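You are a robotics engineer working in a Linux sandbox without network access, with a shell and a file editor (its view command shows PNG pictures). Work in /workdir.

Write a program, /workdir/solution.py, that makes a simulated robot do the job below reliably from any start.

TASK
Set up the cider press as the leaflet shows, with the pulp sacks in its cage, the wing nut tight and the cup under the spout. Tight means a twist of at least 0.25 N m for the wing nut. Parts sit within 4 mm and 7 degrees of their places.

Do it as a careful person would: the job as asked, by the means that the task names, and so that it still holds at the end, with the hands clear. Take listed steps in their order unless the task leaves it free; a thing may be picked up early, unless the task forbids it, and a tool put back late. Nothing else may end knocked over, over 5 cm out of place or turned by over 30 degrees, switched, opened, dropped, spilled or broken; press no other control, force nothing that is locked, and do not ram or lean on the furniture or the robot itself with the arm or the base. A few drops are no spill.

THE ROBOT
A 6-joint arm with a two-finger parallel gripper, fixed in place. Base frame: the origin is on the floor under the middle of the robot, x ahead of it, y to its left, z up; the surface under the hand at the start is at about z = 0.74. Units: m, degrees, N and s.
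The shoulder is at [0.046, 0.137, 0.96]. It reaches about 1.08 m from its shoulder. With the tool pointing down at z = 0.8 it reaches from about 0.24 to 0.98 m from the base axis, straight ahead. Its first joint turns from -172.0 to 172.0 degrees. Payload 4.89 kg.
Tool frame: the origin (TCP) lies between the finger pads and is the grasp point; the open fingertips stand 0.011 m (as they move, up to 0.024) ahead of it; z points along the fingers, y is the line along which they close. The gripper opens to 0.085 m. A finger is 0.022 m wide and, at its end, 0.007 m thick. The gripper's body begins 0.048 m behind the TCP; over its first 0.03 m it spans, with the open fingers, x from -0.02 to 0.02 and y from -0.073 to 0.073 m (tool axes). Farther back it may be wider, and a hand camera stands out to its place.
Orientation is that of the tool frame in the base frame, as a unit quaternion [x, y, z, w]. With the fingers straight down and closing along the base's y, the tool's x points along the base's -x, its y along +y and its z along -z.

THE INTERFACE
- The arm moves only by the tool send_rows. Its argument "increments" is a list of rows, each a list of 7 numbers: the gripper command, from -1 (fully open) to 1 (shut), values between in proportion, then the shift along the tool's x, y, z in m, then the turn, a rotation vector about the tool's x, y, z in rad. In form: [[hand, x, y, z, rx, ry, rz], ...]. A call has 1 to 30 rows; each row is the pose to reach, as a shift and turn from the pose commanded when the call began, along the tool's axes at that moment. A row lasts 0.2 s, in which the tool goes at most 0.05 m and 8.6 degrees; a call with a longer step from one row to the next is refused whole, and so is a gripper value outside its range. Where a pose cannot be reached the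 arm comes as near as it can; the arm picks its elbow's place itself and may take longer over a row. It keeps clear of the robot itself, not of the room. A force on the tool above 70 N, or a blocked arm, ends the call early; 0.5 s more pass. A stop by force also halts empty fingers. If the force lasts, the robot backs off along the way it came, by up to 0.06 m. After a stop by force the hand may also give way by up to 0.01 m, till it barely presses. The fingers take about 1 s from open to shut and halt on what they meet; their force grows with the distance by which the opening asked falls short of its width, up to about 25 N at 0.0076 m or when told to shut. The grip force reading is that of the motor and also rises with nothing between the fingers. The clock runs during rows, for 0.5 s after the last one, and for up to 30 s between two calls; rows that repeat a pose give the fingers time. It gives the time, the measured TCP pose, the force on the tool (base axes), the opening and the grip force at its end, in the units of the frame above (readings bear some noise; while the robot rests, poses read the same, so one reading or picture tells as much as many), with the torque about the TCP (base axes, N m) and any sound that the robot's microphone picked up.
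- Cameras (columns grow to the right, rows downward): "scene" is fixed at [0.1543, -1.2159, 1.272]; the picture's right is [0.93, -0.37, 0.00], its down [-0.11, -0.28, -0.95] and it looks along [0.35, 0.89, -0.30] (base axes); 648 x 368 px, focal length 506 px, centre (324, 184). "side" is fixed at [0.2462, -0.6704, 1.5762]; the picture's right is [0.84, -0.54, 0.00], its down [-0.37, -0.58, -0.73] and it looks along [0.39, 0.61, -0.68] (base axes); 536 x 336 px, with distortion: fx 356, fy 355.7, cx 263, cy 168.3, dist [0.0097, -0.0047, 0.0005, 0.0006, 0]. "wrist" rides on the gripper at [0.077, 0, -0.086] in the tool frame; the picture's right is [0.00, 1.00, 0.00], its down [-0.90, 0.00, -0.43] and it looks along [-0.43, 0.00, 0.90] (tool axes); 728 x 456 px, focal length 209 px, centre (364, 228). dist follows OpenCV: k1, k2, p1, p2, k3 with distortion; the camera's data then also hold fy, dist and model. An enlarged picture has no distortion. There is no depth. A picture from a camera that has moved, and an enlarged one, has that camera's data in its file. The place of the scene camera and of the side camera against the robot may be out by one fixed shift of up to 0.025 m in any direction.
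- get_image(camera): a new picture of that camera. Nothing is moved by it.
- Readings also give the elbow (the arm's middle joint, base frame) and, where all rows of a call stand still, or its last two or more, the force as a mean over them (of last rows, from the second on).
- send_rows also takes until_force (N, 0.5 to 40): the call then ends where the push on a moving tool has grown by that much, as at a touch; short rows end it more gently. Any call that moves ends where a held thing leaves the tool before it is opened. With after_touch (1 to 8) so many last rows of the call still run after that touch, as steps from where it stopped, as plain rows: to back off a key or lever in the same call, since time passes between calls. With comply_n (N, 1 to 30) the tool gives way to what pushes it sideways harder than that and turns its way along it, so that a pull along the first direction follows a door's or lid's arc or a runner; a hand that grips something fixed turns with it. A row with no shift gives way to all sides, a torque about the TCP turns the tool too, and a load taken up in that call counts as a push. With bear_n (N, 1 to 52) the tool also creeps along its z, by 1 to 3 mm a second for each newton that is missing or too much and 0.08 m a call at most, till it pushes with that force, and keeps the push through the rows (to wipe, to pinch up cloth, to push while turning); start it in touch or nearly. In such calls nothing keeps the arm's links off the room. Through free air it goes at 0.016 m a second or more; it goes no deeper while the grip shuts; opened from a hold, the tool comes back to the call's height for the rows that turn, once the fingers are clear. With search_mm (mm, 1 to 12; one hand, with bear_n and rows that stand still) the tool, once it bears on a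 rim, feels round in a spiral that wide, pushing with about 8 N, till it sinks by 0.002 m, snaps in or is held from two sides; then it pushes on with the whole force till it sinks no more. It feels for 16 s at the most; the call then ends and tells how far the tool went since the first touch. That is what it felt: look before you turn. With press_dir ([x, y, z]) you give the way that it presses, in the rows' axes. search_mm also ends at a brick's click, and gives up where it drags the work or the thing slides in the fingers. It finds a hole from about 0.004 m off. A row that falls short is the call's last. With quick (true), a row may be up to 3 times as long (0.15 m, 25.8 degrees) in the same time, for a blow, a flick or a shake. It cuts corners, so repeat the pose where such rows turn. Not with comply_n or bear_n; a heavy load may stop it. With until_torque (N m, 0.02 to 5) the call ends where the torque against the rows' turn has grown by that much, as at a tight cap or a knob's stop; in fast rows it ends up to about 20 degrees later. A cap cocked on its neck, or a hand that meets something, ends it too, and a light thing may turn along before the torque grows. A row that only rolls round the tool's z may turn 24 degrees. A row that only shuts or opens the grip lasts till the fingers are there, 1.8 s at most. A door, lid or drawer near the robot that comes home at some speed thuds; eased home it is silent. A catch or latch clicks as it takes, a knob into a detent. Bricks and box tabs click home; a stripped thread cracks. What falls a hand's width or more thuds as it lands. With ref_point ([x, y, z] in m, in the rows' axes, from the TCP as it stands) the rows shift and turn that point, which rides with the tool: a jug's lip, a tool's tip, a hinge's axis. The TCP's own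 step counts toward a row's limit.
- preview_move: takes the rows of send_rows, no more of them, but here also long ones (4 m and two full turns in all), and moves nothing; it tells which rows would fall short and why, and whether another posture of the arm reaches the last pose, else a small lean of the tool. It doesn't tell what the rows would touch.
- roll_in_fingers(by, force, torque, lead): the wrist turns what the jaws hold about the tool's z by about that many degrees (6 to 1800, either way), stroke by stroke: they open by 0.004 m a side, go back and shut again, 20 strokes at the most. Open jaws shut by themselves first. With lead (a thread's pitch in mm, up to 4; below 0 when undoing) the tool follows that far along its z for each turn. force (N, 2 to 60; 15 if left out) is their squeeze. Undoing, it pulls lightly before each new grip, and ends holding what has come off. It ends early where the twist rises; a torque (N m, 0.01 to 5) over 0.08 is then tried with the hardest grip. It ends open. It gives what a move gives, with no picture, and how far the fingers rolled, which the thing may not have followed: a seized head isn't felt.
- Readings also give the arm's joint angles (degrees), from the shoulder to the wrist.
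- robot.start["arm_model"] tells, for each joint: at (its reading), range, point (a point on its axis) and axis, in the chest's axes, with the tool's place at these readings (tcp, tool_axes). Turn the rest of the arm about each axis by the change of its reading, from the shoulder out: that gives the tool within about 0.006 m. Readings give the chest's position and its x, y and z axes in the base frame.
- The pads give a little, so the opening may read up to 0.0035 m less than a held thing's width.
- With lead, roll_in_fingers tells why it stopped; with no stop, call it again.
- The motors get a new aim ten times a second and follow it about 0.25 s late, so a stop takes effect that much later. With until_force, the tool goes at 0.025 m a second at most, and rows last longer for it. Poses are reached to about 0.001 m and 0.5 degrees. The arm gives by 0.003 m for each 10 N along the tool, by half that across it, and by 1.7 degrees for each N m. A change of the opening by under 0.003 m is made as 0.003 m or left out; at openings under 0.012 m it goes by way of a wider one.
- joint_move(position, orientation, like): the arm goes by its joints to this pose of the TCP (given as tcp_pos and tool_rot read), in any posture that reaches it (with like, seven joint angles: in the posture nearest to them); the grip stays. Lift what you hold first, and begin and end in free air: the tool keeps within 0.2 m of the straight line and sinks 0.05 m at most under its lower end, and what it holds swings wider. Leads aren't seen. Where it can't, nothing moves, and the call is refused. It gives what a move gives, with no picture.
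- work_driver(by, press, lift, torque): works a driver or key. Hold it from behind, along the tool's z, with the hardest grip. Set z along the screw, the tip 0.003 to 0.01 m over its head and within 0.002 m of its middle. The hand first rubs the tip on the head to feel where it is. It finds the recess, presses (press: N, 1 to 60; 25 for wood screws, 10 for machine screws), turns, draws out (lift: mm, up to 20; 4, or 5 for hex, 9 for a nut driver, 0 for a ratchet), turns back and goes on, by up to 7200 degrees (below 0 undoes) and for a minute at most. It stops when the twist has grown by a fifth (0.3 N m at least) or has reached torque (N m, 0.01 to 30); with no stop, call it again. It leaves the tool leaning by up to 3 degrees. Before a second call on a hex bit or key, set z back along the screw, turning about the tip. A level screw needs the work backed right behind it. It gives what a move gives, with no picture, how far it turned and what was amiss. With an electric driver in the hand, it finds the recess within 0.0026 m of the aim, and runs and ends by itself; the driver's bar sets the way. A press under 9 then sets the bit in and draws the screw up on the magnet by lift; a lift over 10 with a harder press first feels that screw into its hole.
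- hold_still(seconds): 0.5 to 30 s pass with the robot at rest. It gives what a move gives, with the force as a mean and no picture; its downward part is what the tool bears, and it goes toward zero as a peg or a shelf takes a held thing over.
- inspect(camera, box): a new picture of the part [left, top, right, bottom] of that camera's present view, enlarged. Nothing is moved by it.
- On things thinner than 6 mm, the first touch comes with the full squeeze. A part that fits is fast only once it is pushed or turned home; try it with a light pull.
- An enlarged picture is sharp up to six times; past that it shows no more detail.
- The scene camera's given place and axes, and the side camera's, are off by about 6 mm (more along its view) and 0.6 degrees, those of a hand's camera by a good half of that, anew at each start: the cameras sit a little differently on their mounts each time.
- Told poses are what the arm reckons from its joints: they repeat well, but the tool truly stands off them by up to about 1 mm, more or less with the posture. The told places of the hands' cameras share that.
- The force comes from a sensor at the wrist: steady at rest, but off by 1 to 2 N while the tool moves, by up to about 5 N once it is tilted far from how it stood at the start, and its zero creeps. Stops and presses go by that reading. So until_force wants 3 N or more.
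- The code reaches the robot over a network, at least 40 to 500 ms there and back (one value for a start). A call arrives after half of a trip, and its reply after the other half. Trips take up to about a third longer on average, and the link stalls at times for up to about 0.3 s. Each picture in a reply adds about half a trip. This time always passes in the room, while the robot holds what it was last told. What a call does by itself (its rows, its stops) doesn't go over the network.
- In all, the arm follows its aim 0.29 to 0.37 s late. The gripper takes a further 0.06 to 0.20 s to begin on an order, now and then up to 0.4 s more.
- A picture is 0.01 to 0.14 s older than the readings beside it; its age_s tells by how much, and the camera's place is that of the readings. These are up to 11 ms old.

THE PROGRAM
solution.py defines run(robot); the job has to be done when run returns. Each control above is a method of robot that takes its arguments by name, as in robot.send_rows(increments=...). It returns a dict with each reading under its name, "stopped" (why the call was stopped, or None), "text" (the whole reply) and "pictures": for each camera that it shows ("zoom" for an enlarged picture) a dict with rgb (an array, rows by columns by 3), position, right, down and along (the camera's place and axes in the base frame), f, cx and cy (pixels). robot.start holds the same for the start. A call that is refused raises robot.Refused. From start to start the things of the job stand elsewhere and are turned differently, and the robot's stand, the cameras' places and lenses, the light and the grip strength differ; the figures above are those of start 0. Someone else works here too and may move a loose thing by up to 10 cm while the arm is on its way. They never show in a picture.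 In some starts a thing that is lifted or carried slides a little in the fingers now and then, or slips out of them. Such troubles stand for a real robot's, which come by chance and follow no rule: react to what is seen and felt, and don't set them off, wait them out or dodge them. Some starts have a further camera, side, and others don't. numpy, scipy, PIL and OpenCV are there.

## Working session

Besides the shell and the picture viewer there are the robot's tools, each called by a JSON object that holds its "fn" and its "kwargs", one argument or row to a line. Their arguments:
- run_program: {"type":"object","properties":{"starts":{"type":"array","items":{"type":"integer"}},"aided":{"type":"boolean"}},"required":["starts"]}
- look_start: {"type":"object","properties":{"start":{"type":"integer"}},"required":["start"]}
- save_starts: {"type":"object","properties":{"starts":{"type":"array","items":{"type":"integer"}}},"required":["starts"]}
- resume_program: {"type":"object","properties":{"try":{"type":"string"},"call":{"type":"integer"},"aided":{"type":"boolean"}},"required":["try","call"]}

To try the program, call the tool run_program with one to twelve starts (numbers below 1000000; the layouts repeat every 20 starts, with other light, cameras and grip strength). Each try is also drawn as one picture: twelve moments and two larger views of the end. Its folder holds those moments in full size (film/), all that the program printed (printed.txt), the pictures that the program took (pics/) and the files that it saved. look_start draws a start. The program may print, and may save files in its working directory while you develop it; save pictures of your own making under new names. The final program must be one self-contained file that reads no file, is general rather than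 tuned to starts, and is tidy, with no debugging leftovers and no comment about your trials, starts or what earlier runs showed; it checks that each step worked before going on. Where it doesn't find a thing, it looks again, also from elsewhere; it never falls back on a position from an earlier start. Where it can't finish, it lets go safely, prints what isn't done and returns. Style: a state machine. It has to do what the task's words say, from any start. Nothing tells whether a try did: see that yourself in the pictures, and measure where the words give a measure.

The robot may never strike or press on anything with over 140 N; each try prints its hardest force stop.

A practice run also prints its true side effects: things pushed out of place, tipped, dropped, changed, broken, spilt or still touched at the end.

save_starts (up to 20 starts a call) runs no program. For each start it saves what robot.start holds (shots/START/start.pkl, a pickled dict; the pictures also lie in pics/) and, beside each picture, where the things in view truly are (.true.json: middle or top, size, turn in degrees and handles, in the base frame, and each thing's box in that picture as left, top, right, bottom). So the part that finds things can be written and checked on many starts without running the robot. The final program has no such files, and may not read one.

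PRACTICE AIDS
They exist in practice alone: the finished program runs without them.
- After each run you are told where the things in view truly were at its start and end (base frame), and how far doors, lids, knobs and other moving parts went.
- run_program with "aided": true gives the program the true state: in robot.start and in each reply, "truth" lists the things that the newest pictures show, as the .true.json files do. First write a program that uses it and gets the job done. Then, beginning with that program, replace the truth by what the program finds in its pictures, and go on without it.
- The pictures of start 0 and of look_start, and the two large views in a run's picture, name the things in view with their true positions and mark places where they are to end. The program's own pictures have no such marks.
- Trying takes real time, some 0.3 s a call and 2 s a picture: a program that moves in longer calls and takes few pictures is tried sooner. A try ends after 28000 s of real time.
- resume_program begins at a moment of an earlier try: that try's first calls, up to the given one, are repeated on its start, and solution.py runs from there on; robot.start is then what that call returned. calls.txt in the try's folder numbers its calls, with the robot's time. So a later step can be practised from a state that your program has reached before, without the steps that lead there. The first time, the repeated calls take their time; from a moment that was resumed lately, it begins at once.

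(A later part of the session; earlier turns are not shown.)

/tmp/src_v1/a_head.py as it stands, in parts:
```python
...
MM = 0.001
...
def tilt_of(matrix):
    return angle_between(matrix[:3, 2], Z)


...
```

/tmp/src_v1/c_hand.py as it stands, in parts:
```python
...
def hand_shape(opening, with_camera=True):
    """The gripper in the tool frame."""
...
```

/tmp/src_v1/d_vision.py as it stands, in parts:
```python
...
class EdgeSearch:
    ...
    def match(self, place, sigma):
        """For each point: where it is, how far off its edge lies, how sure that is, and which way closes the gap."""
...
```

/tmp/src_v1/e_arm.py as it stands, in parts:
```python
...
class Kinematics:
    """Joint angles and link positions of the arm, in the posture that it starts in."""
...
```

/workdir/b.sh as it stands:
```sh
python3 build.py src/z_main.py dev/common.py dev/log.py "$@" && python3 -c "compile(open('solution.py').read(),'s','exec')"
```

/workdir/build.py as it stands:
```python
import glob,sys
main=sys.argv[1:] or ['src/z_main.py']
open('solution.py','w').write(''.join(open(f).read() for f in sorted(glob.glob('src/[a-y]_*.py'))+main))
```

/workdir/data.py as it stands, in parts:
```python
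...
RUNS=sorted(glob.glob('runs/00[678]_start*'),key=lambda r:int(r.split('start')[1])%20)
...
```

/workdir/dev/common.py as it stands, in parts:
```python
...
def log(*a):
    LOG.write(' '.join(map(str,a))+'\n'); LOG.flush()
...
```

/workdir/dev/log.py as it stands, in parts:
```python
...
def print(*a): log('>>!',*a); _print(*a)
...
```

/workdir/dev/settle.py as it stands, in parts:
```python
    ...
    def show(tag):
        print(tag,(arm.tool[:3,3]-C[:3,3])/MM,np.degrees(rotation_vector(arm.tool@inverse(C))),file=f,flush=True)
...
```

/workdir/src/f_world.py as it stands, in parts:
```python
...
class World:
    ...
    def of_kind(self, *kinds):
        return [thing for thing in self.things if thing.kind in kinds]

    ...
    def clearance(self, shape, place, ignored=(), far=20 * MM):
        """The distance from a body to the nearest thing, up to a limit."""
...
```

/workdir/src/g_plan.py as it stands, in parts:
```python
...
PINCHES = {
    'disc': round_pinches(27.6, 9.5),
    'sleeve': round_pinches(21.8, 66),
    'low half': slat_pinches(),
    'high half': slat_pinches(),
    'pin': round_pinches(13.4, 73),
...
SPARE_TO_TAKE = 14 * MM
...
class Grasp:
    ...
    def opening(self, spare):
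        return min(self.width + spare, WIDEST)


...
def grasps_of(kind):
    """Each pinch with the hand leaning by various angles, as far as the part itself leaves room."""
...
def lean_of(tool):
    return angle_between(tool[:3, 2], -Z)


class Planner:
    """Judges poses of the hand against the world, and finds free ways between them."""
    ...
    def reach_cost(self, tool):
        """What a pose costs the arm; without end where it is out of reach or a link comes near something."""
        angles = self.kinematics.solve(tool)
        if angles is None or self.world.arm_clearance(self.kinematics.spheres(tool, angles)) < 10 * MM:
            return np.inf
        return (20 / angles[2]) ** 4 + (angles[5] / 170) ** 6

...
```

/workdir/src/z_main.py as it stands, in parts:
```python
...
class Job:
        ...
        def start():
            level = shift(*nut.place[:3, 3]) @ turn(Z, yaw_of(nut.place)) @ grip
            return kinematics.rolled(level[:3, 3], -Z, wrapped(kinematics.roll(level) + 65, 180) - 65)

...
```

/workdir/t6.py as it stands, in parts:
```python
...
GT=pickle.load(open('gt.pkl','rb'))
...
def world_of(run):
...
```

```bash
cd /workdir && cat > t12.py <<'E'
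from t6 import *
run=[r for r in RUNS if int(r.split('start')[1])%20==12][0]
K=Kinematics(pickle.load(open('shots/12/start.pkl','rb'))); W=world_of(run); PL=Planner(W,K)
n=W.of_kind('nut')[0]; print(n.middle/MM,tilt_of(n.place),n.place[:3,:3].round(2),[x for k,P,s,x in GT[run] if k=='nut'])
for t in list(W.things):
    if t.kind in PINCHES and t is not n: W.things.remove(t)
for g in grasps_of('nut'):
    tool=n.place@g.tool; h=hand_shape(g.opening(SPARE_TO_TAKE))
    print(round(lean_of(tool)),PL.reach_cost(tool),[(t.kind,round(W.clearance(h,tool,[u for u in W.things if u is not t])/MM,1)) for t in W.things if t is not n and W.clearance(h,tool,[u for u in W.things if u is not t])<.01])
E
timeout 200 python3 t12.py 2>&1 | cut -c1-260 | head -20
```

```text
[ 641.9 -280.   764.2] 2.725000658786744 [[ 1.   0.  -0.1]
 [-0.   1.  -0. ]
 [ 0.1  0.   1. ]] [{'name': 'wing nut', 'centre': [0.64, -0.28, 0.768], 'size': [0.083, 0.032, 0.032], 'yaw': -90.0, 'tilt': 0, 'foot_top_z': [0.752, 0.784], 'box': [278, 107, 287, 120]}]
80 inf [('table', np.float64(-23.5)), ('mat', np.float64(0.5))]
80 inf [('table', np.float64(-24.4)), ('mat', np.float64(-1.4))]
70 0.9359558293103263 [('table', np.float64(-24.8)), ('mat', np.float64(1.9))]
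70 inf [('table', np.float64(-23.2)), ('mat', np.float64(-5.4))]
60 0.7119823493597462 [('table', np.float64(0.4)), ('mat', np.float64(2.1))]
60 inf [('table', np.float64(2.2)), ('mat', np.float64(-4.8))]
50 0.5462723661065048 [('mat', np.float64(2.4))]
50 0.003016596337946567 [('mat', np.float64(2.4))]
40 0.424295908212057 [('mat', np.float64(2.6))]
40 0.0030907403588555094 [('mat', np.float64(2.7))]
30 0.33478697437764926 [('mat', np.float64(2.8))]
30 0.002966184136660512 [('mat', np.float64(2.8))]
20 0.2690797460391574 [('mat', np.float64(2.9))]
20 0.0027478094679781037 [('mat', np.float64(3.0))]
11 0.22075973595705475 [('mat', np.float64(3.0))]
10 0.00252826082364713 [('mat', np.float64(3.1))]
3 0.185244679530952 [('mat', np.float64(3.0))]
```

```bash
cd /workdir && sh b.sh
```

```text
(no output)
```

{"fn": "run_program", "kwargs": {
  "starts": [43,45],
  "aided": true
}}

```text
start 43: the program ran to its end; ended at 1621 s after 871 calls; force stops 0; side effects: none; picture: runs/022_start43/film.png
truly, at the start (base frame, m): cider press stand middle [0.6, 0.145, 0.863], turned -90.0 degrees; drain disc middle [0.705, -0.06, 0.764], turned -90.0 degrees; spindle sleeve middle [0.677, 0.451, 0.794], turned 23.0 degrees; low eyed cage half middle [0.763, 0.541, 0.8], turned 178.0 degrees; high eyed cage half middle [0.602, 0.49, 0.802], turned -90.0 degrees; cage pin middle [0.75, 0.308, 0.798], turned -90.0 degrees; apple pulp sack middle [0.47, 0.554, 0.787], turned 57.0 degrees; half moon plank middle [0.564, -0.062, 0.767], turned -90.0 degrees; pressing block middle [0.484, -0.062, 0.765], turned 0.0 degrees; cage pin middle [0.7, 0.308, 0.798], turned -90.0 degrees; apple pulp sack middle [0.477, 0.321, 0.787], turned -80.0 degrees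; half moon plank middle [0.552, -0.27, 0.767], turned 69.0 degrees; pressing block middle [0.424, -0.134, 0.753], turned 18.0 degrees; thrust plate middle [0.73, -0.23, 0.763], turned -90.0 degrees; cider cup middle [0.575, 0.31, 0.776], turned -90.0 degrees; wing nut middle [0.638, -0.274, 0.768], turned -85.0 degrees
truly, at the end (base frame, m): cider press stand middle [0.6, 0.145, 0.863], turned -90.0 degrees; drain disc middle [0.633, 0.144, 0.842], turned -88.0 degrees; spindle sleeve middle [0.632, 0.144, 0.896], turned 14.0 degrees; low eyed cage half middle [0.665, 0.144, 0.88], turned -90.0 degrees; high eyed cage half middle [0.596, 0.146, 0.88], turned 89.0 degrees; cage pin middle [0.629, 0.058, 0.898], turned 5.0 degrees; apple pulp sack middle [0.671, 0.143, 0.873], turned -92.0 degrees; half moon plank middle [0.663, 0.145, 0.923], turned -90.0 degrees; pressing block middle [0.63, 0.171, 0.935], turned 90.0 degrees; cage pin middle [0.631, 0.232, 0.898], turned 171.0 degrees; apple pulp sack middle [0.589, 0.146, 0.873], turned 91.0 degrees; half moon plank middle [0.599, 0.144, 0.923], turned 90.0 degrees; pressing block middle [0.63, 0.118, 0.935], turned 90.0 degrees; thrust plate middle [0.631, 0.145, 0.959], turned -52.0 degrees; cider cup middle [0.503, 0.145, 0.781], turned -92.0 degrees; wing nut middle [0.632, 0.145, 0.986], turned -71.0 degrees
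thrust plate: the part has slipped out of the fingers
wing nut: the part has slipped out of the fingers
Not done: the near pulp sack is not in place

start 45: the program ran to its end; ended at 977 s after 521 calls; force stops 0; side effects: none; picture: runs/022_start45/film.png
truly, at the start (base frame, m): cider press stand middle [0.6, 0.095, 0.863], turned -90.0 degrees; drain disc middle [0.703, -0.132, 0.764], turned -168.0 degrees; spindle sleeve middle [0.698, 0.344, 0.794], turned -1.0 degrees; low eyed cage half middle [0.725, 0.499, 0.802], turned 107.0 degrees; high eyed cage half middle [0.588, 0.439, 0.802], turned -85.0 degrees; cage pin middle [0.751, 0.271, 0.798], turned -85.0 degrees; apple pulp sack middle [0.41, 0.427, 0.782], turned -29.0 degrees; half moon plank middle [0.564, -0.112, 0.767], turned -90.0 degrees; pressing block middle [0.484, -0.112, 0.765], turned 0.0 degrees; cage pin middle [0.701, 0.266, 0.798], turned -85.0 degrees; apple pulp sack middle [0.387, 0.329, 0.763], turned 56.0 degrees; half moon plank middle [0.564, -0.278, 0.767], turned -90.0 degrees; pressing block middle [0.471, -0.359, 0.764], turned -153.0 degrees; thrust plate middle [0.722, -0.373, 0.759], turned -112.0 degrees; cider cup middle [0.582, 0.264, 0.776], turned -123.0 degrees; wing nut middle [0.64, -0.28, 0.768], turned -90.0 degrees
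truly, at the end (base frame, m): cider press stand middle [0.6, 0.095, 0.863], turned -90.0 degrees; drain disc middle [0.632, 0.094, 0.842], turned -121.0 degrees; spindle sleeve middle [0.632, 0.095, 0.896], turned -25.0 degrees; low eyed cage half middle [0.667, 0.094, 0.88], turned -90.0 degrees; high eyed cage half middle [0.599, 0.094, 0.88], turned 90.0 degrees; cage pin middle [0.633, 0.008, 0.898], turned 2.0 degrees; apple pulp sack middle [0.746, -0.119, 0.775], turned 118.0 degrees; half moon plank middle [0.564, -0.112, 0.767], turned -90.0 degrees; pressing block middle [0.484, -0.112, 0.765], turned 0.0 degrees; cage pin middle [0.634, 0.182, 0.898], turned -163.0 degrees; apple pulp sack middle [0.744, 0.365, 0.775], turned 60.0 degrees; half moon plank middle [0.564, -0.278, 0.767], turned -90.0 degrees; pressing block middle [0.471, -0.359, 0.764], turned -153.0 degrees; thrust plate middle [0.722, -0.373, 0.759], turned -112.0 degrees; cider cup middle [0.582, 0.264, 0.776], turned -123.0 degrees; wing nut middle [0.64, -0.28, 0.768], turned -90.0 degrees
drain disc: the part has slipped out of the fingers
drain disc: the part does not come up as it should
far pulp sack: the part has been moved
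far pulp sack: there is no free grasp
far pulp sack: the part has slipped out of the fingers
Not done: the far pulp sack is not in place; the near pulp sack is not in place; the far plank is not in place; the near plank is not in place; the left block is not in place; the right block is not in place; the thrust plate is not in place; the wing nut is not in place; the cup is not in place; the wing nut is not tight
```

```bash
cd /workdir; for r in runs/022_*; do echo $r; grep '^>>' $r/log.txt | cut -c4-110; done
```

```text
runs/022_start43
drain disc: miss 0.25 TRUE [-1.5  0.   0.1] yaw 1 tilt 0 t168
spindle sleeve: miss 0.22 TRUE [-0.5  0.   0. ] yaw 0 tilt 0 t224
low-eyed cage half: miss 0.31 TRUE [-0.4  0.   0. ] yaw 0 tilt 0 t292
high-eyed cage half: miss 0.21 TRUE [-2.5 -0.   0. ] yaw 0 tilt 0 t361
left cage pin: miss 0.16 TRUE [-1.5 -0.8  0.3] yaw 0 tilt 1 t419
right cage pin: miss 0.64 TRUE [-2.5  1.8  0.3] yaw 0 tilt 1 t475
right cage pin: miss 0.28 TRUE [-3.5 -0.2  0.3] yaw 0 tilt 0 t509
far pulp sack: miss 0.68 TRUE [-0.7 -3.   0. ] yaw -4 tilt 0 t570
far pulp sack: miss 0.60 TRUE [ 0.3 -2.   0. ] yaw -3 tilt 0 t600
near pulp sack: miss 1.52 TRUE [-6.3  2.   0. ] yaw 1 tilt 0 t662
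near pulp sack: miss 1.31 TRUE [-5.3  2.   0. ] yaw 1 tilt 0 t694
near pulp sack: miss 1.19 TRUE [-5.3  2.   0. ] yaw 1 tilt 0 t725
near pulp sack: miss 1.13 TRUE [-5.3  2.   0. ] yaw 1 tilt 0 t755
near pulp sack: miss 1.38 TRUE [-5.3  1.   0. ] yaw 1 tilt 0 t785
far pulp sack: miss 0.66 TRUE [ 0.3 -2.   0. ] yaw -2 tilt 0 t785
far plank: miss 0.18 TRUE [-1.9  0.   0. ] yaw 0 tilt 0 t840
near plank: miss 0.15 TRUE [-1.1 -1.   0. ] yaw 0 tilt 0 t895
far plank: miss 0.16 TRUE [-1.9  0.   0. ] yaw 0 tilt 0 t895
left block: miss 0.53 TRUE [-2.5  0.6  0.1] yaw 0 tilt 0 t954
right block: miss 0.54 TRUE [-2.5  0.4  0.1] yaw 0 tilt 0 t1012
left block: miss 0.51 TRUE [-2.5  0.6  0.1] yaw 0 tilt 0 t1012
 thrust plate: the part has slipped out of the fingers
thrust plate: miss 0.17 TRUE [-1.5  0.   0.1] yaw 0 tilt 0 t1108
 wing nut: the part has slipped out of the fingers
wing nut: miss 0.09 TRUE [-0.5  0.   0.3] yaw 0 tilt 0 t1219
cup: miss 0.10 TRUE [-0.1  0.   0.3] yaw 0 tilt 0 t1619
 Not done: the near pulp sack is not in place
runs/022_start45
 drain disc: the part has slipped out of the fingers
 drain disc: the part does not come up as it should
drain disc: miss 0.20 TRUE [-0.5 -1.   0.1] yaw -1 tilt 0 t256
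spindle sleeve: miss 0.08 TRUE [-0.5  0.   0. ] yaw 0 tilt 0 t314
low-eyed cage half: miss 0.24 TRUE [0.6 0.  0. ] yaw 0 tilt 0 t382
high-eyed cage half: miss 0.36 TRUE [-0.5 -0.   0. ] yaw 0 tilt 0 t450
left cage pin: miss 0.21 TRUE [1.5 1.2 0.3] yaw 0 tilt 0 t506
right cage pin: miss 0.21 TRUE [ 0.5 -0.2  0.3] yaw 0 tilt 0 t563
 far pulp sack: the part has been moved
 far pulp sack: there is no free grasp
 far pulp sack: the part has slipped out of the fingers
 Not done: the far pulp sack is not in place; the near pulp sack is not in place; the far plank is not in p
```

```bash
cd /workdir && cat > show.sh <<'E'
# show.sh RUN from to : compact call log
awk -v a=$2 -v b=$3 '{ if (match($0,/#[0-9]+/)) n=substr($0,RSTART+1,RLENGTH-1)+0; if (n>=a && n<=b) print }' runs/$1/log.txt | grep -v '^== \(next\|plan\)' | sed 's/mean force.*//; s/stopped in row \([0-9]*\): the \([a-z]*\).*/STOP \1 \2/' | sed "s/{'until_force': /{F/; s/{'until_torque': 0.12, 'until_force': 12}/{T}/; s/ T\[[^]]*\]//; s/   */ /g" | cut -c1-${4:-150}
E
grep -n 'set_down near pulp\|nudge' runs/022_start43/log.txt; sh show.sh 022_start43 344 385 | grep -v 'send[0-9]*  *p.*gap85'
```

```text
338:== nudge far pulp sack #310 t570
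378:== set_down near pulp sack #348 t637
395:== nudge near pulp sack #361 t662
412:== nudge near pulp sack #378 t694
429:== nudge near pulp sack #395 t725
446:== nudge near pulp sack #412 t755
 #344 t632 send25 p[ 577.1 148.7 1063.3] F[ 0.7 -0.4 -2.3] gap44.5 g41 
 #345 t634 send4 p[ 593.6 117.4 1080.9] F[ 1.2 -0.1 -1.9] gap44.5 g41 
 #346 t637 send2 {F6} p[ 593.9 117.4 1016.6] F[ 1.2 -0.7 -1.2] gap44.5 g40 
> hold#347 0.36 [-0. 0.1 0. ] [ 0. -0. 0.] 0.36 [ 0.1 -0.4 -0. ] [ 1. -1. 1.] gap 44.5 prior | truth d[-0.8 -0.9 1.5] yaw 0 tilt 10/12
> stand 0.78/0.81 [ 0.4 -0.3 -0. ] [ 0.1 0. -0.1]
== set_down near pulp sack #348 t637
 #349 t639 send1 {F6} p[ 593.9 117.4 1016.7] F[ 1.1 -0.6 -1.2] gap44.5 g40 
 #350 t640 send1 {F8} p[ 593.9 117.4 1016.7] F[ 1.2 -0.4 -1.4] gap44.5 g40 
 #351 t647 send30 {F4} p[594.5 116.7 965.9] F[ 1.2 -0.6 -1.3] gap44.5 g40 
 #352 t650 send8 {F4} p[594.8 116.5 956.9] F[ 1.2 -0.8 -1.2] gap44.5 g40 
> lower#352 0.1 F[ 1.2 -0.8 -1.2]
== release near pulp sack #352 t650
 #353 t651 send1 p[594.8 116.5 956.9] F[ 1.1 -0.4 1. ] gap73.6 g0 
 #354 t653 send1 {F8} p[594.2 116.8 987.1] F[ 0.8 -0.6 0.8] gap73.6 g0 
== locate near pulp sack #354 t653
> fit#361 sack x2 0.26 moved [-5.5 2.5 -1.8] 1deg | truth d[ 0.1 0.5 -2.2] yaw -0 tilt 0/0
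== check near pulp sack #361 t662
> settle sack 0.27 error [ 5.6 -2.4 0. ] 1 | truth d[ 0. 0.4 -0.4] yaw -0 tilt 0/0
>> near pulp sack: miss 1.52 TRUE [-6.3 2. 0. ] yaw 1 tilt 0 t662
== nudge near pulp sack #361 t662
 #363 t665 send6 p[ 583.9 147.9 1017.5] F[0.1 0.1 0.2] gap34.4 g0 
 #364 t668 send2 {F6} p[584.6 147.1 966.2] F[-0.2 -0.4 0.8] gap34.4 g0 
 #365 t675 send30 {F4} p[584.2 147. 931.4] F[ 0. -0.4 0.7] gap34.4 g0 STOP 30 force
> lower#365 5.6 F[ 0. -0.4 0.7]
 #366 t677 send8 {'bear_n': 9} p[584.3 146.9 931.3] F[-2.1 -0.6 8. ] gap34.4 g0 
 #367 t681 send15 {'bear_n': 9} p[592.8 143.1 931.4] F[-3.2 0. 7.3] gap34.4 g0 
 #368 t682 send2 p[592.9 143.1 964.1] F[-0.4 -0.5 0. ] gap34.4 g0 
== locate near pulp sack #368 t682
> fit#378 sack x3 0.29 moved [ 0.7 -0.4 1.4] 0deg | truth d[-0.3 0. 1. ] yaw -0 tilt 0/0
== check near pulp sack #378 t694
> settle sack 0.28 error [ 5. -1.7 0.2] 1 | truth d[-0.4 -0.4 -0.2] yaw -0 tilt 0/0
>> near pulp sack: miss 1.31 TRUE [-5.3 2. 0. ] yaw 1 tilt 0 t694
== nudge near pulp sack #378 t694
 #380 t696 send4 p[ 584.5 146.8 1018.2] F[-0.3 -0.7 1. ] gap34.4 g0 
 #381 t699 send2 {F6} p[585.1 146.8 965.5] F[ 0. -0.4 0.9] gap34.4 g0 
 #382 t706 send30 {F4} p[585.1 146. 931.6] F[0.1 0. 1.2] gap34.4 g0 STOP 30 force
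> lower#382 5.6 F[0.1 0. 1.2]
 #383 t709 send8 {'bear_n': 9} p[584.9 146. 931.4] F[-2.4 -0.6 10.2] gap34.4 g0 
 #384 t712 send14 {'bear_n': 9} p[592.3 143.4 932.1] F[-4.9 2.4 11. ] gap34.4 g2 
 #385 t714 send2 p[593.3 142.8 963.9] F[-0.4 0. -0.3] gap34.0 g0 
== locate near pulp sack #385 t714
```

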